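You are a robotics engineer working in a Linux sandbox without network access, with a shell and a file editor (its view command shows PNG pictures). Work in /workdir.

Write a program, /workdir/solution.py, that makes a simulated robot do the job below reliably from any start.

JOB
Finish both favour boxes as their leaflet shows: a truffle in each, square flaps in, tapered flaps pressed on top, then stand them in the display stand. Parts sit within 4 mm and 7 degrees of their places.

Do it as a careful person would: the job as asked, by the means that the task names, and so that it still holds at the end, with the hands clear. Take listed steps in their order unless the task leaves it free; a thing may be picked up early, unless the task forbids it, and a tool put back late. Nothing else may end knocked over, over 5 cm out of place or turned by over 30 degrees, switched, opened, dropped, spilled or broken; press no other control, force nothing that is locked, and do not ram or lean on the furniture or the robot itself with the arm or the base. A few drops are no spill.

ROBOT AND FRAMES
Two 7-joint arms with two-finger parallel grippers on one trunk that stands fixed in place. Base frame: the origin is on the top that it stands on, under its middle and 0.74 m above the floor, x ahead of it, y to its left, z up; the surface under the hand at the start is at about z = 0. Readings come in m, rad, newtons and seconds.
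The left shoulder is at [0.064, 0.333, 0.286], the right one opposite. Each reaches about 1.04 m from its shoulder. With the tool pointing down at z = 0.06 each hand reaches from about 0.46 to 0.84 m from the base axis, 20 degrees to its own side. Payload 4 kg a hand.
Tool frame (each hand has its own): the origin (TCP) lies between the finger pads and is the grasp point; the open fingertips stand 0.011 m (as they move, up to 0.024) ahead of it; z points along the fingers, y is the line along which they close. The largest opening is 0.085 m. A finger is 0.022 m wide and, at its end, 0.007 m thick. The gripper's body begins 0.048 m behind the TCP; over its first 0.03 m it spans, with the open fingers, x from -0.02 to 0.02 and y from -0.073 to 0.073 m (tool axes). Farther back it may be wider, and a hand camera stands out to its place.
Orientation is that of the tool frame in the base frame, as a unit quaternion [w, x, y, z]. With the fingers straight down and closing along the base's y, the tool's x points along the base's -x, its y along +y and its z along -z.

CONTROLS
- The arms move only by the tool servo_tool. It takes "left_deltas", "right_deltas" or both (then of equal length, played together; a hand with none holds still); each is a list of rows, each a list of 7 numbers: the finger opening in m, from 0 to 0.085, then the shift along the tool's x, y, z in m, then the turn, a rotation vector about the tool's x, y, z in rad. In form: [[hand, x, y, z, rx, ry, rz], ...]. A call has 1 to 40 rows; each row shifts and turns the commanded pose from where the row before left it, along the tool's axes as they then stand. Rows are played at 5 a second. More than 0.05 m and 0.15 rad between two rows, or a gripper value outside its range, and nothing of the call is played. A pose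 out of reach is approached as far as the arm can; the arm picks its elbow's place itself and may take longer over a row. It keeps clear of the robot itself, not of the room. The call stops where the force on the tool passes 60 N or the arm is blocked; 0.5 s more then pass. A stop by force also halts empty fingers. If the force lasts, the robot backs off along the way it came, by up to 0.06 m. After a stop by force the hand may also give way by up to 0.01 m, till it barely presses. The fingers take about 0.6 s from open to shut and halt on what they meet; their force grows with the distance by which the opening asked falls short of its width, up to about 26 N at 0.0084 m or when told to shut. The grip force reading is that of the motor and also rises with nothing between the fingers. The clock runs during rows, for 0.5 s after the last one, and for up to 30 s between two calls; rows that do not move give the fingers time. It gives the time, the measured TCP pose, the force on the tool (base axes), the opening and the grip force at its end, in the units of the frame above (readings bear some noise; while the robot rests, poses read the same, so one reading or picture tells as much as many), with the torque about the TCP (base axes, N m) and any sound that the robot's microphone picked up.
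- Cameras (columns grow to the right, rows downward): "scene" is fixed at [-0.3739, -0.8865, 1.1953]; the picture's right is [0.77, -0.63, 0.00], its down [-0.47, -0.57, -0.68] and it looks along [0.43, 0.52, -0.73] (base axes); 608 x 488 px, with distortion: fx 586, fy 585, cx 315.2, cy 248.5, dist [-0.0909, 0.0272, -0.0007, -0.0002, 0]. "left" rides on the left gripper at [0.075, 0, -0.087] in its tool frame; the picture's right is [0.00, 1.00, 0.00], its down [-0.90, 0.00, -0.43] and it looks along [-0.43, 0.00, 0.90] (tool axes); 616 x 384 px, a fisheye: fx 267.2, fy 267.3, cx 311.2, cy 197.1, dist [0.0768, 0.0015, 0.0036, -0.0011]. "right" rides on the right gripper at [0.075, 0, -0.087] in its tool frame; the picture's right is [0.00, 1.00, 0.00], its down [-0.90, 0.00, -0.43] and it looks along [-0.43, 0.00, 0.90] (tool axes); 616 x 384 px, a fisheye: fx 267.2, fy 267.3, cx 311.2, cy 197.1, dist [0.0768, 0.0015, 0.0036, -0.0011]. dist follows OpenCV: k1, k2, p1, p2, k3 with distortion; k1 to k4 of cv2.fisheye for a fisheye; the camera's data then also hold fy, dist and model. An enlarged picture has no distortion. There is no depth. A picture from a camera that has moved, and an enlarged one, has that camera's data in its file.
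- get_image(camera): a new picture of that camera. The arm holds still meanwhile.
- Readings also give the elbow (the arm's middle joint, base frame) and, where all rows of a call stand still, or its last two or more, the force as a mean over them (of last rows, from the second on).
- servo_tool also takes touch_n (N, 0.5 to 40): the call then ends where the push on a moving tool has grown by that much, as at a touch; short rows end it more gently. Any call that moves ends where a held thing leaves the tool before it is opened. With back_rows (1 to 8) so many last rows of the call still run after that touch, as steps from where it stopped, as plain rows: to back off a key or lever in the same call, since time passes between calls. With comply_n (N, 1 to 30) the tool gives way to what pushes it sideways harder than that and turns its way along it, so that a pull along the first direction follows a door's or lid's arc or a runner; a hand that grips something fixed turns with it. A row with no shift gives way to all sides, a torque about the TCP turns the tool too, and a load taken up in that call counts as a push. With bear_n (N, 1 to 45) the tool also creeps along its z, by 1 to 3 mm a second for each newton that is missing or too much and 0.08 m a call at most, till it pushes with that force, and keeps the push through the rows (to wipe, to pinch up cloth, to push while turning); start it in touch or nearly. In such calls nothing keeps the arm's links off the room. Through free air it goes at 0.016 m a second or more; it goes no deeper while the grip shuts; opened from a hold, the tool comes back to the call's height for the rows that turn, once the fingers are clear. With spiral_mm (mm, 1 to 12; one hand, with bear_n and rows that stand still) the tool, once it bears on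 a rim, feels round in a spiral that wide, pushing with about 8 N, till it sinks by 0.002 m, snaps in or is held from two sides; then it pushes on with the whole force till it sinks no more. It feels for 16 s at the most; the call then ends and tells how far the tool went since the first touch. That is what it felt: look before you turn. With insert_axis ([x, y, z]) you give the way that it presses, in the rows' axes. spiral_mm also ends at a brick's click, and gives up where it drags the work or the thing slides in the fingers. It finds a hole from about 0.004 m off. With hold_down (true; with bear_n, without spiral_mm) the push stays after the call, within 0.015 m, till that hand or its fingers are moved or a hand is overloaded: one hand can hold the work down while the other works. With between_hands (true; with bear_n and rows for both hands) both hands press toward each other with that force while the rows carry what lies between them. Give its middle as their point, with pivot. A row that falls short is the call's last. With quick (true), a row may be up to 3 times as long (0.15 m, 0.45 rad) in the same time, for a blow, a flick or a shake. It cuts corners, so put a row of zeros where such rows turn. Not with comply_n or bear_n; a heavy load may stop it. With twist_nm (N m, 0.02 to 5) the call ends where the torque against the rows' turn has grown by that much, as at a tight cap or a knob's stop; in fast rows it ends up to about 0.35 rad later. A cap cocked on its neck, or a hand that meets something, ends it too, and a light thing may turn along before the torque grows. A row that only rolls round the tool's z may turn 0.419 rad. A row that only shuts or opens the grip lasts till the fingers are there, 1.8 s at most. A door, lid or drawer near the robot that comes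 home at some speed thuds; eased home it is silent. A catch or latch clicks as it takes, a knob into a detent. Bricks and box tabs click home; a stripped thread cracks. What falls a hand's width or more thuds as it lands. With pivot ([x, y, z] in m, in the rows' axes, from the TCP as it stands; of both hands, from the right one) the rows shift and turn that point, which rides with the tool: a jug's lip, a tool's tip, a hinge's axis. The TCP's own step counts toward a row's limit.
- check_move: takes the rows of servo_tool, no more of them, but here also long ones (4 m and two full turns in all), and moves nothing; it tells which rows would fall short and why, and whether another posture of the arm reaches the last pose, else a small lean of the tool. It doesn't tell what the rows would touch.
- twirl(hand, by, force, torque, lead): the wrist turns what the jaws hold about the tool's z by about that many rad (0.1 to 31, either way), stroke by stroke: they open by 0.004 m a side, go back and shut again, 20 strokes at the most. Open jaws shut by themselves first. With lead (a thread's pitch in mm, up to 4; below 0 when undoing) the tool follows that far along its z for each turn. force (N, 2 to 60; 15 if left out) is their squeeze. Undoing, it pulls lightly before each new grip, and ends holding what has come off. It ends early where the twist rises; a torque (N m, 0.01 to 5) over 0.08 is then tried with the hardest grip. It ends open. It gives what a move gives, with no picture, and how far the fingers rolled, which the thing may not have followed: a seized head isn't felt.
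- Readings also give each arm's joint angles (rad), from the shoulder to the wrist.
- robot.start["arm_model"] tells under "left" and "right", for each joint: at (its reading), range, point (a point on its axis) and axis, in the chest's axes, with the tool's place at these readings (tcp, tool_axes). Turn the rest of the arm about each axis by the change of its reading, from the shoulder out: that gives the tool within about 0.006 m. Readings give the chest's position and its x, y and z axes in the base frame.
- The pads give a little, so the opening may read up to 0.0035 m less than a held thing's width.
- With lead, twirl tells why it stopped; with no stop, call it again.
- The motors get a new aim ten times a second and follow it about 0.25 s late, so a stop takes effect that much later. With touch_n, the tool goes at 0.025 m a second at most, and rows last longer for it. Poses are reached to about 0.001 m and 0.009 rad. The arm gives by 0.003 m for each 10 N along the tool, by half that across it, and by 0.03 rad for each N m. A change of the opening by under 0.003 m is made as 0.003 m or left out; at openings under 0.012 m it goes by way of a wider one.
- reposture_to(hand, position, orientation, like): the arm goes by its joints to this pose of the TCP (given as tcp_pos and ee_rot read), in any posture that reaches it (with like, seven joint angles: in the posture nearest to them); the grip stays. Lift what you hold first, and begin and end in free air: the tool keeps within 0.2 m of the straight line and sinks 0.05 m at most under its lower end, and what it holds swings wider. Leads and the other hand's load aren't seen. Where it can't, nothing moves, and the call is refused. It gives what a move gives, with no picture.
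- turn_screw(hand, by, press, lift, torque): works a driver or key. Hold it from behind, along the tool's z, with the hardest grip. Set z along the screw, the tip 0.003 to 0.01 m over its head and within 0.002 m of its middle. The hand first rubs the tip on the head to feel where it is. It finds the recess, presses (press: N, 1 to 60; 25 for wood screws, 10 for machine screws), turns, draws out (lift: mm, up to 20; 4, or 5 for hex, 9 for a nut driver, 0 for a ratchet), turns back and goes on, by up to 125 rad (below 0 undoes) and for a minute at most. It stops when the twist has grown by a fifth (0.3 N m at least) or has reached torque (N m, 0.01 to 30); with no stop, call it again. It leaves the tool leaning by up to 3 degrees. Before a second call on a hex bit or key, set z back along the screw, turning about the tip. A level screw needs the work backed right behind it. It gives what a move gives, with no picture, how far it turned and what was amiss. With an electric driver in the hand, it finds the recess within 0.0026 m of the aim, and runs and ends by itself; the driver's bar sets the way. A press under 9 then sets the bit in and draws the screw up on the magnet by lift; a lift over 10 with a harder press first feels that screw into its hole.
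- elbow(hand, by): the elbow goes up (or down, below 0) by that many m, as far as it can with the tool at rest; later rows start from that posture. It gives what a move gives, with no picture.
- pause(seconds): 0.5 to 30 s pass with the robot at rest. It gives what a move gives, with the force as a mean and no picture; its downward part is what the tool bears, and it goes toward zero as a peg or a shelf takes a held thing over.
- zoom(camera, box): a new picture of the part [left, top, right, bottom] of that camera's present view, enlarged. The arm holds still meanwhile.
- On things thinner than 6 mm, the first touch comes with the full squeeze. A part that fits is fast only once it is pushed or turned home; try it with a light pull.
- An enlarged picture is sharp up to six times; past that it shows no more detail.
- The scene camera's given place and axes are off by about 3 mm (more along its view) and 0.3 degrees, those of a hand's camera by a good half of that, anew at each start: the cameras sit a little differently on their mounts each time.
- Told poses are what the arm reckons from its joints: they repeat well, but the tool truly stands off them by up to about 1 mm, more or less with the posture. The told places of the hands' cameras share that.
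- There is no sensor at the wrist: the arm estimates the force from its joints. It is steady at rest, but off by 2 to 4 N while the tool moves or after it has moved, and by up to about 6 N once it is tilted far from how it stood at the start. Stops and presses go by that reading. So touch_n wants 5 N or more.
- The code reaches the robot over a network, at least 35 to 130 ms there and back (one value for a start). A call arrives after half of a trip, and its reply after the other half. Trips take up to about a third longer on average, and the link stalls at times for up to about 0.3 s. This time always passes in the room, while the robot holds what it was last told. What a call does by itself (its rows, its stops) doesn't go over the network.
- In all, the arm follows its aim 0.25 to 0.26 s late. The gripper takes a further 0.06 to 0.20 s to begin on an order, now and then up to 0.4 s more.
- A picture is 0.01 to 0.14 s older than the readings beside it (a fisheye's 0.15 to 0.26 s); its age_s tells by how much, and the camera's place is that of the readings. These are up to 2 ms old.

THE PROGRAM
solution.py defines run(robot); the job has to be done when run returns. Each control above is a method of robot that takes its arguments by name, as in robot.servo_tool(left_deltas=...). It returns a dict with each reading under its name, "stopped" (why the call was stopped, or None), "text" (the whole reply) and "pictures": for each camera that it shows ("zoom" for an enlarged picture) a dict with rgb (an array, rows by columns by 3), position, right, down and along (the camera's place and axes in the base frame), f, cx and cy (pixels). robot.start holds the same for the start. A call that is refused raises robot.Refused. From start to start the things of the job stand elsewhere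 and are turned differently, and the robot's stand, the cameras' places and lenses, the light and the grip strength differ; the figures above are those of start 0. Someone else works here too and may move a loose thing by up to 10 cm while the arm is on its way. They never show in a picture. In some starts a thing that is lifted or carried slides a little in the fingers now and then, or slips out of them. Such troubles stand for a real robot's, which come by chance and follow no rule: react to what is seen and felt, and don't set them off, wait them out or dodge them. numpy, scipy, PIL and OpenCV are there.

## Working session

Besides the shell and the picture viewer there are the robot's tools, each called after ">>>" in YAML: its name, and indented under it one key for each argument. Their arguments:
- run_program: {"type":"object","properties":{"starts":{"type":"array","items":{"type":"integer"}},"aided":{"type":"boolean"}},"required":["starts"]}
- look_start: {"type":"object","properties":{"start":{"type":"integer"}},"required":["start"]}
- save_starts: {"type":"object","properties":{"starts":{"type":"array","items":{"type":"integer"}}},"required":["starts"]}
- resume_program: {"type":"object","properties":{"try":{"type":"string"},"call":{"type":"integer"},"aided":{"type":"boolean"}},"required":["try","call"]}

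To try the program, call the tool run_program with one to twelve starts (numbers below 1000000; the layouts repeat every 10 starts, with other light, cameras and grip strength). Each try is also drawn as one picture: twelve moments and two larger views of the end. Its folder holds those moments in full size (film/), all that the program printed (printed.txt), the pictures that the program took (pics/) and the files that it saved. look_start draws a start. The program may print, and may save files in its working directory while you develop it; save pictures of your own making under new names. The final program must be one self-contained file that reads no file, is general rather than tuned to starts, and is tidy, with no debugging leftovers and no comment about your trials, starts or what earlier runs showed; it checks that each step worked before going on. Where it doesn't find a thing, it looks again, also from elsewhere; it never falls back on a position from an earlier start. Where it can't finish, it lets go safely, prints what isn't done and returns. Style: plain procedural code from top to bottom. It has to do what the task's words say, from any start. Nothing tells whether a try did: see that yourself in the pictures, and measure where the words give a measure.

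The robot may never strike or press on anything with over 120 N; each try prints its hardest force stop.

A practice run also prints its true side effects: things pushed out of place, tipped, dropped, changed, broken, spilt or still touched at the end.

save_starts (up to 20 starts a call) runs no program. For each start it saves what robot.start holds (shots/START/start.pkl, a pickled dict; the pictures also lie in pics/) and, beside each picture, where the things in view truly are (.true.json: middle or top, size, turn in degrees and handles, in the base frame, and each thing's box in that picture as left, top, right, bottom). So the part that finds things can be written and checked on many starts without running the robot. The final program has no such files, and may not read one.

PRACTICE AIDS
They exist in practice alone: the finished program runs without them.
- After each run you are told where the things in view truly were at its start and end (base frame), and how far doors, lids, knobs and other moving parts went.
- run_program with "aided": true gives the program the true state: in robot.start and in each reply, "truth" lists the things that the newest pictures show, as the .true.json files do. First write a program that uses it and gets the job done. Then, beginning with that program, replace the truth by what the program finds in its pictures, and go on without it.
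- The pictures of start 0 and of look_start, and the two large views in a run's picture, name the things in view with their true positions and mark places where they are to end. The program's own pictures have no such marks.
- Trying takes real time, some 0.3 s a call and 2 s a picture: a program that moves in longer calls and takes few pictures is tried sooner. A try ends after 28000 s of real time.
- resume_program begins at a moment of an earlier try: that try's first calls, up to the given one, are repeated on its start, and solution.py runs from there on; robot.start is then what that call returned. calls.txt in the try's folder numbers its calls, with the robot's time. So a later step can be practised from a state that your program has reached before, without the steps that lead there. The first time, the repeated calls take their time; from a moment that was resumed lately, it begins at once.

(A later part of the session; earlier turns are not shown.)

>>> run_program:
  starts: [20,21,23,24,25,26,27,28,29]
  aided: true

```text
start 20: the program ran to its end; ended at 348 s after 182 calls; force stops 0; side effects: none; picture: runs/013_start20/film.png
truly, at the start (base frame, m): display stand middle [0.209, -0.188, 0.011], turned -84.0 degrees; favour box middle [0.11, 0.181, 0.07], turned -87.0 degrees; wrapped truffle middle [0.079, -0.161, 0.015], turned -96.0 degrees; favour box middle [0.116, 0.051, 0.07], turned -87.0 degrees; wrapped truffle middle [0.041, -0.249, 0.015], turned 18.0 degrees; favour box leaflet middle [0.412, 0.061, 0.133], turned -89.0 degrees; second favour box back square flap middle [0.135, 0.035, 0.143], turned to 6.0 degrees (shut 90.0, open 6.0); second favour box back tapered flap middle [0.136, 0.072, 0.143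], turned to -15.0 degrees (shut 90.0, open -15.0); second favour box front tapered flap middle [0.098, 0.03, 0.144], turned to -16.0 degrees (shut 90.0, open -16.0); second favour box front square flap middle [0.1, 0.067, 0.144], turned to 5.0 degrees (shut 90.0, open 5.0); folded cream t-shirt middle [0.312, -0.655, 0.031], turned -89.0 degrees; first favour box back square flap middle [0.129, 0.165, 0.143], turned to 6.0 degrees (shut 90.0, open 6.0); folded cream t-shirt middle [0.315, -0.651, 0.01], turned -91.0 degrees; first favour box back tapered flap middle [0.131, 0.202, 0.143], turned to -15.0 degrees (shut 90.0, open -15.0); first favour box front tapered flap middle [0.093, 0.16, 0.144], turned to -16.0 degrees (shut 90.0, open -16.0); first favour box front square flap middle [0.094, 0.197, 0.144], turned to 5.0 degrees (shut 90.0, open 5.0)
truly, at the end (base frame, m): display stand middle [0.209, -0.188, 0.011], turned -84.0 degrees; favour box middle [0.202, -0.125, 0.073], turned 96.0 degrees; favour box middle [0.215, -0.254, 0.073], turned 96.0 degrees; folded cream t-shirt middle [0.312, -0.655, 0.031], turned -89.0 degrees; folded cream t-shirt middle [0.315, -0.651, 0.01], turned -91.0 degrees
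truly, parts that move: second favour box back square flap turns from 90 (shut) to 6 (open) degrees: 6 at the start, 6 to 90.1 on the way, 89.6 at the end; second favour box back tapered flap turns from 90 (shut) to -15 (open) degrees: -15 at the start, -15 to 90 on the way, 89.7 at the end; second favour box front tapered flap turns from 90 (shut) to -16 (open) degrees: -16 at the start, -16 to 90.4 on the way, 89.7 at the end; second favour box front square flap turns from 90 (shut) to 5 (open) degrees: 5 at the start, 5 to 91 on the way, 90.7 at the end; first favour box back square flap turns from 90 (shut) to 6 (open) degrees: 6 at the start, 6 to 90.1 on the way, 89.6 at the end; first favour box back tapered flap turns from 90 (shut) to -15 (open) degrees: -15 at the start, -15 to 90 on the way, 89.7 at the end; first favour box front tapered flap turns from 90 (shut) to -16 (open) degrees: -16 at the start, -16 to 90.4 on the way, 89.7 at the end; first favour box front square flap turns from 90 (shut) to 5 (open) degrees: 5 at the start, 5 to 91 on the way, 90.7 at the end
Both boxes are filled, closed and standing in the stand.

start 21: the program ran to its end; ended at 378 s after 204 calls; force stops 0; side effects: none; picture: runs/013_start21/film.png
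truly, at the start (base frame, m): display stand middle [0.25, -0.147, 0.011], turned -85.0 degrees; favour box middle [0.113, 0.193, 0.07], turned -88.0 degrees; wrapped truffle middle [0.07, -0.144, 0.015], turned 148.0 degrees; favour box middle [0.118, 0.063, 0.07], turned -88.0 degrees; wrapped truffle middle [0.099, -0.229, 0.015], turned 109.0 degrees; favour box leaflet middle [0.436, -0.043, 0.133], turned -91.0 degrees; second favour box back square flap middle [0.137, 0.047, 0.143], turned to 6.0 degrees (shut 90.0, open 6.0); second favour box back tapered flap middle [0.139, 0.084, 0.143], turned to -15.0 degrees (shut 90.0, open -15.0); second favour box front tapered flap middle [0.101, 0.042, 0.144], turned to -16.0 degrees (shut 90.0, open -16.0); second favour box front square flap middle [0.103, 0.079, 0.144], turned to 5.0 degrees (shut 90.0, open 5.0); first favour box back square flap middle [0.132, 0.177, 0.143], turned to 6.0 degrees (shut 90.0, open 6.0); first favour box back tapered flap middle [0.134, 0.214, 0.143], turned to -15.0 degrees (shut 90.0, open -15.0); first favour box front tapered flap middle [0.095, 0.172, 0.144], turned to -16.0 degrees (shut 90.0, open -16.0); first favour box front square flap middle [0.097, 0.209, 0.144], turned to 5.0 degrees (shut 90.0, open 5.0); box cradle middle [0.114, 0.128, 0.029], turned -88.0 degrees; folded cream t-shirt middle [0.312, -0.655, 0.031], turned -89.0 degrees
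truly, at the end (base frame, m): display stand middle [0.25, -0.147, 0.011], turned -85.0 degrees; favour box middle [0.244, -0.083, 0.073], turned 96.0 degrees; favour box middle [0.256, -0.212, 0.073], turned 95.0 degrees; folded cream t-shirt middle [0.312, -0.655, 0.031], turned -89.0 degrees; folded cream t-shirt middle [0.315, -0.651, 0.01], turned -91.0 degrees
truly, parts that move: second favour box back square flap turns from 90 (shut) to 6 (open) degrees: 6 at the start, 6 to 90.1 on the way, 89.6 at the end; second favour box back tapered flap turns from 90 (shut) to -15 (open) degrees: -15 at the start, -19 to 90.1 on the way, 89.7 at the end; second favour box front tapered flap turns from 90 (shut) to -16 (open) degrees: -16 at the start, -23.7 to 90.4 on the way, 89.7 at the end; second favour box front square flap turns from 90 (shut) to 5 (open) degrees: 5 at the start, 5 to 91 on the way, 90.7 at the end; first favour box back square flap turns from 90 (shut) to 6 (open) degrees: 6 at the start, 6 to 90.1 on the way, 89.6 at the end; first favour box back tapered flap turns from 90 (shut) to -15 (open) degrees: -15 at the start, -15.7 to 90.2 on the way, 89.7 at the end; first favour box front tapered flap turns from 90 (shut) to -16 (open) degrees: -16 at the start, -17.8 to 90.3 on the way, 89.7 at the end; first favour box front square flap turns from 90 (shut) to 5 (open) degrees: 5 at the start, 5 to 91 on the way, 90.7 at the end
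Both boxes are filled, closed and standing in the stand.

start 23: the program ran to its end; ended at 115 s after 60 calls; force stops 0; side effects: none; picture: runs/013_start23/film.png
truly, at the start (base frame, m): display stand middle [0.219, -0.187, 0.011], turned -99.0 degrees; favour box middle [0.111, 0.175, 0.07], turned -90.0 degrees; wrapped truffle middle [0.069, -0.168, 0.015], turned -47.0 degrees; favour box middle [0.111, 0.045, 0.07], turned -90.0 degrees; wrapped truffle middle [0.078, -0.251, 0.015], turned 5.0 degrees; favour box leaflet middle [0.422, 0.009, 0.133], turned -91.0 degrees; folded cream t-shirt middle [0.312, -0.655, 0.031], turned -89.0 degrees; folded cream t-shirt middle [0.315, -0.651, 0.01], turned -91.0 degrees; second favour box back square flap middle [0.129, 0.029, 0.143], turned to 6.0 degrees (shut 90.0, open 6.0); second favour box back tapered flap middle [0.133, 0.065, 0.143], turned to -15.0 degrees (shut 90.0, open -15.0); second favour box front tapered flap middle [0.093, 0.025, 0.144], turned to -16.0 degrees (shut 90.0, open -16.0); second favour box front square flap middle [0.096, 0.062, 0.144], turned to 5.0 degrees (shut 90.0, open 5.0); first favour box back square flap middle [0.129, 0.159, 0.143], turned to 6.0 degrees (shut 90.0, open 6.0); first favour box back tapered flap middle [0.133, 0.195, 0.143], turned to -15.0 degrees (shut 90.0, open -15.0); first favour box front tapered flap middle [0.093, 0.155, 0.144], turned to -16.0 degrees (shut 90.0, open -16.0); first favour box front square flap middle [0.096, 0.192, 0.144], turned to 5.0 degrees (shut 90.0, open 5.0)
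truly, at the end (base frame, m): display stand middle [0.219, -0.187, 0.011], turned -99.0 degrees; favour box middle [0.112, 0.175, 0.07], turned -90.0 degrees; favour box middle [0.112, 0.045, 0.07], turned -90.0 degrees; wrapped truffle middle [0.113, 0.051, 0.072], turned 47.0 degrees; second favour box back tapered flap middle [0.135, 0.066, 0.142], turned to -18.7 degrees (shut 90.0, open -15.0); second favour box back square flap middle [0.131, 0.029, 0.143], turned to 6.0 degrees (shut 90.0, open 6.0); second favour box front square flap middle [0.098, 0.062, 0.144], turned to 5.0 degrees (shut 90.0, open 5.0); second favour box front tapered flap middle [0.095, 0.025, 0.144], turned to -16.0 degrees (shut 90.0, open -16.0); first favour box back square flap middle [0.131, 0.159, 0.143], turned to 6.0 degrees (shut 90.0, open 6.0); first favour box front tapered flap middle [0.095, 0.155, 0.144], turned to -16.0 degrees (shut 90.0, open -16.0); first favour box back tapered flap middle [0.135, 0.195, 0.143], turned to -15.6 degrees (shut 90.0, open -15.0); first favour box front square flap middle [0.098, 0.192, 0.144], turned to 5.0 degrees (shut 90.0, open 5.0); box cradle middle [0.11, 0.11, 0.029], turned -90.0 degrees; favour box leaflet middle [0.422, 0.009, 0.133], turned -91.0 degrees; folded cream t-shirt middle [0.312, -0.655, 0.031], turned -89.0 degrees; truffle tray middle [0.07, -0.197, 0.006], turned -87.0 degrees
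truly, parts that move: second favour box back square flap turns from 90 (shut) to 6 (open) degrees: 6 at the start, 6 to 6 on the way, 6 at the end; second favour box back tapered flap turns from 90 (shut) to -15 (open) degrees: -15 at the start, -18.7 to -15 on the way, -18.7 at the end; second favour box front tapered flap turns from 90 (shut) to -16 (open) degrees: -16 at the start, -16 to -16 on the way, -16 at the end; second favour box front square flap turns from 90 (shut) to 5 (open) degrees: 5 at the start, 5 to 5 on the way, 5 at the end; first favour box back square flap turns from 90 (shut) to 6 (open) degrees: 6 at the start, 6 to 6 on the way, 6 at the end; first favour box back tapered flap turns from 90 (shut) to -15 (open) degrees: -15 at the start, -15.6 to -15 on the way, -15.6 at the end; first favour box front tapered flap turns from 90 (shut) to -16 (open) degrees: -16 at the start, -16 to -16 on the way, -16 at the end; first favour box front square flap turns from 90 (shut) to 5 (open) degrees: 5 at the start, 5 to 5 on the way, 5 at the end
Trying again: the left hand stopped short (out of reach).
Trying again: the left hand stopped short (out of reach).
Trying again: the left hand stopped short (out of reach).
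Trying again: the left hand stopped short (out of reach).
Trying again: the left hand stopped short (out of reach).
aised(pose, CLEAR), pose, opening=opening)
    ~~~~^^^^^^^^^^^^^^^^^^^^^^^^^^^^^^^^^^^^^^^^^^^^^^^^^^^^^^^^^^^^^^^
  File "solution.py", line 497, in move
    raise Trouble(f"the {hand} hand stopped short ({stopped or 'out of reach'})")
<run_path>.Trouble: the left hand stopped short (out of reach)

start 24: the program ran to its end; ended at 317 s after 169 calls; force stops 0; side effects: none; picture: runs/013_start24/film.png
truly, at the start (base frame, m): display stand middle [0.247, -0.251, 0.011], turned -83.0 degrees; favour box middle [0.152, 0.176, 0.07], turned -93.0 degrees; wrapped truffle middle [0.031, -0.179, 0.015], turned 20.0 degrees; favour box middle [0.146, 0.046, 0.07], turned -93.0 degrees; wrapped truffle middle [0.114, -0.265, 0.011], turned -160.0 degrees; favour box leaflet middle [0.444, -0.047, 0.133], turned -94.0 degrees; second favour box back square flap middle [0.164, 0.029, 0.143], turned to 6.0 degrees (shut 90.0, open 6.0); second favour box back tapered flap middle [0.169, 0.065, 0.143], turned to -15.0 degrees (shut 90.0, open -15.0); second favour box front tapered flap middle [0.127, 0.027, 0.144], turned to -16.0 degrees (shut 90.0, open -16.0); second favour box front square flap middle [0.132, 0.063, 0.144], turned to 5.0 degrees (shut 90.0, open 5.0); folded cream t-shirt middle [0.312, -0.655, 0.031], turned -89.0 degrees; first favour box back square flap middle [0.17, 0.159, 0.143], turned to 6.0 degrees (shut 90.0, open 6.0); folded cream t-shirt middle [0.315, -0.651, 0.01], turned -91.0 degrees; first favour box front tapered flap middle [0.133, 0.157, 0.144], turned to -16.0 degrees (shut 90.0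, open -16.0); first favour box back tapered flap middle [0.175, 0.195, 0.143], turned to -15.0 degrees (shut 90.0, open -15.0); first favour box front square flap middle [0.138, 0.193, 0.144], turned to 5.0 degrees (shut 90.0, open 5.0)
truly, at the end (base frame, m): display stand middle [0.247, -0.251, 0.011], turned -83.0 degrees; favour box middle [0.239, -0.187, 0.073], turned 98.0 degrees; favour box middle [0.255, -0.316, 0.073], turned 97.0 degrees; folded cream t-shirt middle [0.312, -0.655, 0.031], turned -89.0 degrees; folded cream t-shirt middle [0.315, -0.651, 0.01], turned -91.0 degrees
truly, parts that move: second favour box back square flap turns from 90 (shut) to 6 (open) degrees: 6 at the start, 6 to 91 on the way, 90.7 at the end; second favour box back tapered flap turns from 90 (shut) to -15 (open) degrees: -15 at the start, -15.3 to 90.4 on the way, 89.7 at the end; second favour box front tapered flap turns from 90 (shut) to -16 (open) degrees: -16 at the start, -16 to 90 on the way, 89.7 at the end; second favour box front square flap turns from 90 (shut) to 5 (open) degrees: 5 at the start, 5 to 90.2 on the way, 89.6 at the end; first favour box back square flap turns from 90 (shut) to 6 (open) degrees: 6 at the start, 6 to 91 on the way, 90.7 at the end; first favour box front tapered flap turns from 90 (shut) to -16 (open) degrees: -16 at the start, -17 to 90 on the way, 89.7 at the end; first favour box back tapered flap turns from 90 (shut) to -15 (open) degrees: -15 at the start, -22.7 to 90.4 on the way, 89.7 at the end; first favour box front square flap turns from 90 (shut) to 5 (open) degrees: 5 at the start, 5 to 90.1 on the way, 89.6 at the end
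Both boxes are filled, closed and standing in the stand.

start 25: the program ran to its end; ended at 244 s after 137 calls; force stops 0; side effects: none; picture: runs/013_start25/film.png
truly, at the start (base frame, m): display stand middle [0.226, -0.173, 0.011], turned -92.0 degrees; favour box middle [0.111, 0.175, 0.07], turned -90.0 degrees; wrapped truffle middle [0.104, -0.164, 0.015], turned -60.0 degrees; favour box middle [0.111, 0.045, 0.07], turned -90.0 degrees; wrapped truffle middle [0.094, -0.222, 0.015], turned -20.0 degrees; favour box leaflet middle [0.442, 0.015, 0.133], turned -95.0 degrees; second favour box back square flap middle [0.129, 0.029, 0.143], turned to 6.0 degrees (shut 90.0, open 6.0); second favour box back tapered flap middle [0.133, 0.065, 0.143], turned to -15.0 degrees (shut 90.0, open -15.0); second favour box front tapered flap middle [0.093, 0.025, 0.144], turned to -16.0 degrees (shut 90.0, open -16.0); first favour box back square flap middle [0.129, 0.159, 0.143], turned to 6.0 degrees (shut 90.0, open 6.0); first favour box back tapered flap middle [0.133, 0.195, 0.143], turned to -15.0 degrees (shut 90.0, open -15.0); first favour box front tapered flap middle [0.093, 0.155, 0.144], turned to -16.0 degrees (shut 90.0, open -16.0); folded cream t-shirt middle [0.312, -0.655, 0.031], turned -89.0 degrees; box cradle middle [0.11, 0.11, 0.029], turned -90.0 degrees; folded cream t-shirt middle [0.315, -0.651, 0.01], turned -91.0 degrees; truffle tray middle [0.099, -0.193, 0.006], turned -100.0 degrees
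truly, at the end (base frame, m): display stand middle [0.226, -0.173, 0.011], turned -92.0 degrees; favour box middle [0.108, 0.174, 0.07], turned -90.0 degrees; favour box middle [0.224, -0.238, 0.073], turned 88.0 degrees; truffle tray middle [0.099, -0.193, 0.006], turned -100.0 degrees; folded cream t-shirt middle [0.312, -0.655, 0.031], turned -89.0 degrees; favour box leaflet middle [0.442, 0.015, 0.133], turned -95.0 degrees; folded cream t-shirt middle [0.315, -0.651, 0.01], turned -91.0 degrees; box cradle middle [0.111, 0.11, 0.029], turned -90.0 degrees; first favour box front tapered flap middle [0.097, 0.165, 0.131], turned to 89.6 degrees (shut 90.0, open -16.0); first favour box back tapered flap middle [0.115, 0.183, 0.132], turned to 89.6 degrees (shut 90.0, open -15.0)
truly, parts that move: second favour box back square flap turns from 90 (shut) to 6 (open) degrees: 6 at the start, 6 to 91 on the way, 90.7 at the end; second favour box back tapered flap turns from 90 (shut) to -15 (open) degrees: -15 at the start, -15.9 to 90.4 on the way, 89.7 at the end; second favour box front tapered flap turns from 90 (shut) to -16 (open) degrees: -16 at the start, -16 to 90.2 on the way, 89.7 at the end; first favour box back square flap turns from 90 (shut) to 6 (open) degrees: 6 at the start, 6 to 91 on the way, 90.8 at the end; first favour box back tapered flap turns from 90 (shut) to -15 (open) degrees: -15 at the start, -16.6 to 90.4 on the way, 89.6 at the end; first favour box front tapered flap turns from 90 (shut) to -16 (open) degrees: -16 at the start, -16 to 89.7 on the way, 89.6 at the end; second favour box front square flap turns from 90 (shut) to 5 (open) degrees: 5 at the start, 5 to 90.1 on the way, 89.6 at the end; first favour box front square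 flap turns from 90 (shut) to 5 (open) degrees: 5 at the start, 5 to 90.1 on the way, 89.6 at the end
n(Spy(robot))
         ~~~~^^^^^^^^^^^^
  File "solution.py", line 943, in run
    check_seated(bot, well)
    ~~~~~~~~~~~~^^^^^^^^^^^
  File "solution.py", line 920, in check_seated
    raise Trouble("a box does not stand true in its well")
<run_path>.Trouble: a box does not stand true in its well

start 26: the program ran to its end; ended at 323 s after 171 calls; force stops 0; side effects: none; picture: runs/013_start26/film.png
truly, at the start (base frame, m): display stand middle [0.211, -0.264, 0.011], turned 86.0 degrees; favour box middle [0.152, 0.177, 0.07], turned -93.0 degrees; wrapped truffle middle [0.045, -0.166, 0.015], turned -62.0 degrees; favour box middle [0.144, 0.047, 0.07], turned -93.0 degrees; wrapped truffle middle [0.057, -0.224, 0.015], turned 151.0 degrees; favour box leaflet middle [0.418, -0.022, 0.133], turned -82.0 degrees; second favour box back square flap middle [0.162, 0.029, 0.143], turned to 6.0 degrees (shut 90.0, open 6.0); second favour box back tapered flap middle [0.167, 0.065, 0.143], turned to -15.0 degrees (shut 90.0, open -15.0); second favour box front tapered flap middle [0.125, 0.028, 0.144], turned to -16.0 degrees (shut 90.0, open -16.0); second favour box front square flap middle [0.131, 0.064, 0.144], turned to 5.0 degrees (shut 90.0, open 5.0); first favour box back square flap middle [0.169, 0.159, 0.143], turned to 6.0 degrees (shut 90.0, open 6.0); folded cream t-shirt middle [0.312, -0.655, 0.031], turned -89.0 degrees; folded cream t-shirt middle [0.315, -0.651, 0.01], turned -91.0 degrees; first favour box back tapered flap middle [0.175, 0.195, 0.143], turned to -15.0 degrees (shut 90.0, open -15.0);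 first favour box front tapered flap middle [0.133, 0.158, 0.144], turned to -16.0 degrees (shut 90.0, open -16.0); first favour box front square flap middle [0.138, 0.194, 0.144], turned to 5.0 degrees (shut 90.0, open 5.0)
truly, at the end (base frame, m): display stand middle [0.211, -0.264, 0.011], turned 86.0 degrees; favour box middle [0.216, -0.2, 0.073], turned 85.0 degrees; favour box middle [0.205, -0.329, 0.073], turned 85.0 degrees; folded cream t-shirt middle [0.312, -0.655, 0.031], turned -89.0 degrees; folded cream t-shirt middle [0.315, -0.651, 0.01], turned -91.0 degrees
truly, parts that move: second favour box back square flap turns from 90 (shut) to 6 (open) degrees: 6 at the start, 6 to 90.2 on the way, 89.6 at the end; second favour box back tapered flap turns from 90 (shut) to -15 (open) degrees: -15 at the start, -15 to 89.9 on the way, 89.7 at the end; second favour box front tapered flap turns from 90 (shut) to -16 (open) degrees: -16 at the start, -16 to 90.4 on the way, 89.7 at the end; second favour box front square flap turns from 90 (shut) to 5 (open) degrees: 5 at the start, 5 to 91 on the way, 90.7 at the end; first favour box back square flap turns from 90 (shut) to 6 (open) degrees: 6 at the start, 6 to 90.2 on the way, 89.6 at the end; first favour box back tapered flap turns from 90 (shut) to -15 (open) degrees: -15 at the start, -22 to 90 on the way, 89.7 at the end; first favour box front tapered flap turns from 90 (shut) to -16 (open) degrees: -16 at the start, -16 to 90.4 on the way, 89.7 at the end; first favour box front square flap turns from 90 (shut) to 5 (open) degrees: 5 at the start, 5 to 91 on the way, 90.7 at the end
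Both boxes are filled, closed and standing in the stand.

start 27: the program ran to its end; ended at 350 s after 193 calls; force stops 0; side effects: none; picture: runs/013_start27/film.png
truly, at the start (base frame, m): display stand middle [0.206, -0.187, 0.011], turned -90.0 degrees; favour box middle [0.107, 0.173, 0.07], turned -87.0 degrees; wrapped truffle middle [0.094, -0.166, 0.015], turned -50.0 degrees; favour box middle [0.114, 0.043, 0.07], turned -87.0 degrees; wrapped truffle middle [0.094, -0.225, 0.015], turned -10.0 degrees; favour box leaflet middle [0.426, 0.004, 0.133], turned -84.0 degrees; folded cream t-shirt middle [0.312, -0.655, 0.031], turned -89.0 degrees; folded cream t-shirt middle [0.315, -0.651, 0.01], turned -91.0 degrees; second favour box back square flap middle [0.133, 0.028, 0.143], turned to 6.0 degrees (shut 90.0, open 6.0); second favour box back tapered flap middle [0.135, 0.064, 0.143], turned to -15.0 degrees (shut 90.0, open -15.0); second favour box front tapered flap middle [0.097, 0.022, 0.144], turned to -16.0 degrees (shut 90.0, open -16.0); second favour box front square flap middle [0.098, 0.058, 0.144], turned to 5.0 degrees (shut 90.0, open 5.0); first favour box back square flap middle [0.126, 0.157, 0.143], turned to 6.0 degrees (shut 90.0, open 6.0); first favour box back tapered flap middle [0.127, 0.194, 0.143], turned to -15.0 degrees (shut 90.0, open -15.0); first favour box front tapered flap middle [0.09, 0.152, 0.144], turned to -16.0 degrees (shut 90.0, open -16.0); first favour box front square flap middle [0.091, 0.188, 0.144], turned to 5.0 degrees (shut 90.0, open 5.0)
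truly, at the end (base frame, m): display stand middle [0.206, -0.187, 0.011], turned -90.0 degrees; favour box middle [0.207, -0.123, 0.073], turned 90.0 degrees; favour box middle [0.205, -0.254, 0.073], turned 90.0 degrees; folded cream t-shirt middle [0.312, -0.655, 0.031], turned -89.0 degrees; folded cream t-shirt middle [0.315, -0.651, 0.01], turned -91.0 degrees
truly, parts that move: second favour box back square flap turns from 90 (shut) to 6 (open) degrees: 6 at the start, 6 to 90.1 on the way, 89.6 at the end; second favour box back tapered flap turns from 90 (shut) to -15 (open) degrees: -15 at the start, -15.7 to 90.4 on the way, 89.7 at the end; second favour box front tapered flap turns from 90 (shut) to -16 (open) degrees: -16 at the start, -16.1 to 90 on the way, 89.7 at the end; second favour box front square flap turns from 90 (shut) to 5 (open) degrees: 5 at the start, 5 to 91 on the way, 90.7 at the end; first favour box back square flap turns from 90 (shut) to 6 (open) degrees: 6 at the start, 6 to 91 on the way, 90.7 at the end; first favour box back tapered flap turns from 90 (shut) to -15 (open) degrees: -15 at the start, -15.6 to 90.3 on the way, 89.7 at the end; first favour box front tapered flap turns from 90 (shut) to -16 (open) degrees: -16 at the start, -16 to 89.6 on the way, 89.6 at the end; first favour box front square flap turns from 90 (shut) to 5 (open) degrees: 5 at the start, 5 to 90.1 on the way, 89.6 at the end
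Trying again: the truffle is no longer in its place.
Both boxes are filled, closed and standing in the stand.

start 28: the program ran to its end; ended at 315 s after 169 calls; force stops 0; side effects: none; picture: runs/013_start28/film.png
truly, at the start (base frame, m): display stand middle [0.231, -0.163, 0.011], turned -95.0 degrees; favour box middle [0.11, 0.176, 0.07], turned -90.0 degrees; wrapped truffle middle [0.098, -0.157, 0.015], turned 17.0 degrees; favour box middle [0.11, 0.046, 0.07], turned -90.0 degrees; wrapped truffle middle [0.096, -0.225, 0.015], turned 0.0 degrees; favour box leaflet middle [0.431, -0.036, 0.133], turned -89.0 degrees; second favour box back square flap middle [0.128, 0.03, 0.143], turned to 6.0 degrees (shut 90.0, open 6.0); second favour box back tapered flap middle [0.132, 0.066, 0.143], turned to -15.0 degrees (shut 90.0, open -15.0); folded cream t-shirt middle [0.312, -0.655, 0.031], turned -89.0 degrees; second favour box front tapered flap middle [0.092, 0.026, 0.144], turned to -16.0 degrees (shut 90.0, open -16.0); second favour box front square flap middle [0.095, 0.063, 0.144], turned to 5.0 degrees (shut 90.0, open 5.0); folded cream t-shirt middle [0.315, -0.651, 0.01], turned -91.0 degrees; first favour box back square flap middle [0.128, 0.16, 0.143], turned to 6.0 degrees (shut 90.0, open 6.0); first favour box back tapered flap middle [0.131, 0.196, 0.143], turned to -15.0 degrees (shut 90.0, open -15.0); first favour box front tapered flap middle [0.092, 0.156, 0.144], turned to -16.0 degrees (shut 90.0, open -16.0); first favour box front square flap middle [0.095, 0.193, 0.144], turned to 5.0 degrees (shut 90.0, open 5.0)
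truly, at the end (base frame, m): display stand middle [0.231, -0.163, 0.011], turned -95.0 degrees; favour box middle [0.238, -0.099, 0.073], turned 85.0 degrees; favour box middle [0.225, -0.228, 0.073], turned 85.0 degrees; folded cream t-shirt middle [0.312, -0.655, 0.031], turned -89.0 degrees; folded cream t-shirt middle [0.315, -0.651, 0.01], turned -91.0 degrees
truly, parts that move: second favour box back square flap turns from 90 (shut) to 6 (open) degrees: 6 at the start, 6 to 90.2 on the way, 89.6 at the end; second favour box back tapered flap turns from 90 (shut) to -15 (open) degrees: -15 at the start, -18.3 to 89.9 on the way, 89.7 at the end; second favour box front tapered flap turns from 90 (shut) to -16 (open) degrees: -16 at the start, -16 to 90.4 on the way, 89.7 at the end; second favour box front square flap turns from 90 (shut) to 5 (open) degrees: 5 at the start, 5 to 91 on the way, 90.7 at the end; first favour box back square flap turns from 90 (shut) to 6 (open) degrees: 6 at the start, 6 to 90.1 on the way, 89.6 at the end; first favour box back tapered flap turns from 90 (shut) to -15 (open) degrees: -15 at the start, -15.7 to 90 on the way, 89.7 at the end; first favour box front tapered flap turns from 90 (shut) to -16 (open) degrees: -16 at the start, -16 to 90.4 on the way, 89.7 at the end; first favour box front square flap turns from 90 (shut) to 5 (open) degrees: 5 at the start, 5 to 91 on the way, 90.7 at the end
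Both boxes are filled, closed and standing in the stand.

start 29: the program ran to its end; ended at 350 s after 185 calls; force stops 0; side effects: none; picture: runs/013_start29/film.png
truly, at the start (base frame, m): display stand middle [0.246, -0.179, 0.011], turned -92.0 degrees; favour box middle [0.129, 0.186, 0.07], turned -90.0 degrees; wrapped truffle middle [0.118, -0.178, 0.015], turned -169.0 degrees; favour box middle [0.129, 0.056, 0.07], turned -90.0 degrees; wrapped truffle middle [0.09, -0.229, 0.015], turned -13.0 degrees; favour box leaflet middle [0.436, -0.039, 0.133], turned -93.0 degrees; second favour box back square flap middle [0.147, 0.039, 0.143], turned to 6.0 degrees (shut 90.0, open 6.0); second favour box back tapered flap middle [0.151, 0.076, 0.143], turned to -15.0 degrees (shut 90.0, open -15.0); second favour box front tapered flap middle [0.111, 0.036, 0.144], turned to -16.0 degrees (shut 90.0, open -16.0); second favour box front square flap middle [0.114, 0.072, 0.144], turned to 5.0 degrees (shut 90.0, open 5.0); first favour box back square flap middle [0.147, 0.169, 0.143], turned to 6.0 degrees (shut 90.0, open 6.0); first favour box back tapered flap middle [0.151, 0.206, 0.143], turned to -15.0 degrees (shut 90.0, open -15.0); first favour box front tapered flap middle [0.111, 0.166, 0.144], turned to -16.0 degrees (shut 90.0, open -16.0); first favour box front square flap middle [0.114, 0.202, 0.144], turned to 5.0 degrees (shut 90.0, open 5.0); folded cream t-shirt middle [0.312, -0.655, 0.031], turned -89.0 degrees; folded cream t-shirt middle [0.315, -0.651, 0.01], turned -91.0 degrees
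truly, at the end (base frame, m): display stand middle [0.246, -0.179, 0.011], turned -92.0 degrees; favour box middle [0.249, -0.114, 0.073], turned 88.0 degrees; favour box middle [0.244, -0.244, 0.073], turned 87.0 degrees; folded cream t-shirt middle [0.312, -0.655, 0.031], turned -89.0 degrees; folded cream t-shirt middle [0.315, -0.651, 0.01], turned -91.0 degrees
truly, parts that move: second favour box back square flap turns from 90 (shut) to 6 (open) degrees: 6 at the start, 6 to 90.2 on the way, 89.6 at the end; second favour box back tapered flap turns from 90 (shut) to -15 (open) degrees: -15 at the start, -15.6 to 90 on the way, 89.7 at the end; second favour box front tapered flap turns from 90 (shut) to -16 (open) degrees: -16 at the start, -17.3 to 90.4 on the way, 89.6 at the end; second favour box front square flap turns from 90 (shut) to 5 (open) degrees: 5 at the start, 5 to 91 on the way, 90.7 at the end; first favour box back square flap turns from 90 (shut) to 6 (open) degrees: 6 at the start, 6 to 90.1 on the way, 89.6 at the end; first favour box back tapered flap turns from 90 (shut) to -15 (open) degrees: -15 at the start, -15.4 to 89.9 on the way, 89.7 at the end; first favour box front tapered flap turns from 90 (shut) to -16 (open) degrees: -16 at the start, -16 to 90.3 on the way, 89.7 at the end; first favour box front square flap turns from 90 (shut) to 5 (open) degrees: 5 at the start, 5 to 91 on the way, 90.7 at the end
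Trying again: the left hand stopped short (stopped in row 13 (left hand): the held thing left the tool; the commanded pose is now the measured one).
Both boxes are filled, closed and standing in the stand.
```

```bash
cd /workdir; ls; wc -l p0.py p1.py p2.py dev.py; cat sm.sh; cat mk2.sh
```

```text
a1.py
cams.pkl
dev.py
e1.py
e2.py
e3.py
e4.py
e5.py
e6.py
lg.sh
lib.py
mk.sh
mk2.sh
mont.py
p0.py
p1.py
p2.py
pics
prog.py
runs
shots
sm.sh
solution.py
start0
t1.py
t2.py
t3.py
t4.py
t5.py
t6.py
t7.py
vt.py
   35 p0.py
  401 p1.py
  510 p2.py
   78 dev.py
 1024 total
#!/bin/bash
# short summary of runs: ./sm.sh 013
for d in runs/$1_*; do echo "== $d"; grep -E "PRINT|STOP|REFUSED|calib |pinch|Error|Trouble|thud|MOVED.*(stand|cradle|tray|truffle)|check_seated" $d/log.txt | sed 's/  */ /g; s/stopped in row.*as much as was asked.*/TOUCH/' | cut -c1-${2:-170}; done
#!/bin/bash
# ./mk2.sh dev -> with logging hooks ; ./mk2.sh -> final
python3 - "$1" <<'P'
import sys
a=open('p1.py').read(); s=a+open('p0.py').read()+open('p2.py').read()
open('prog.py','w').write(s)
open('solution.py','w').write(s+(open('dev.py').read() if sys.argv[1]=='dev' else ''))
P
```

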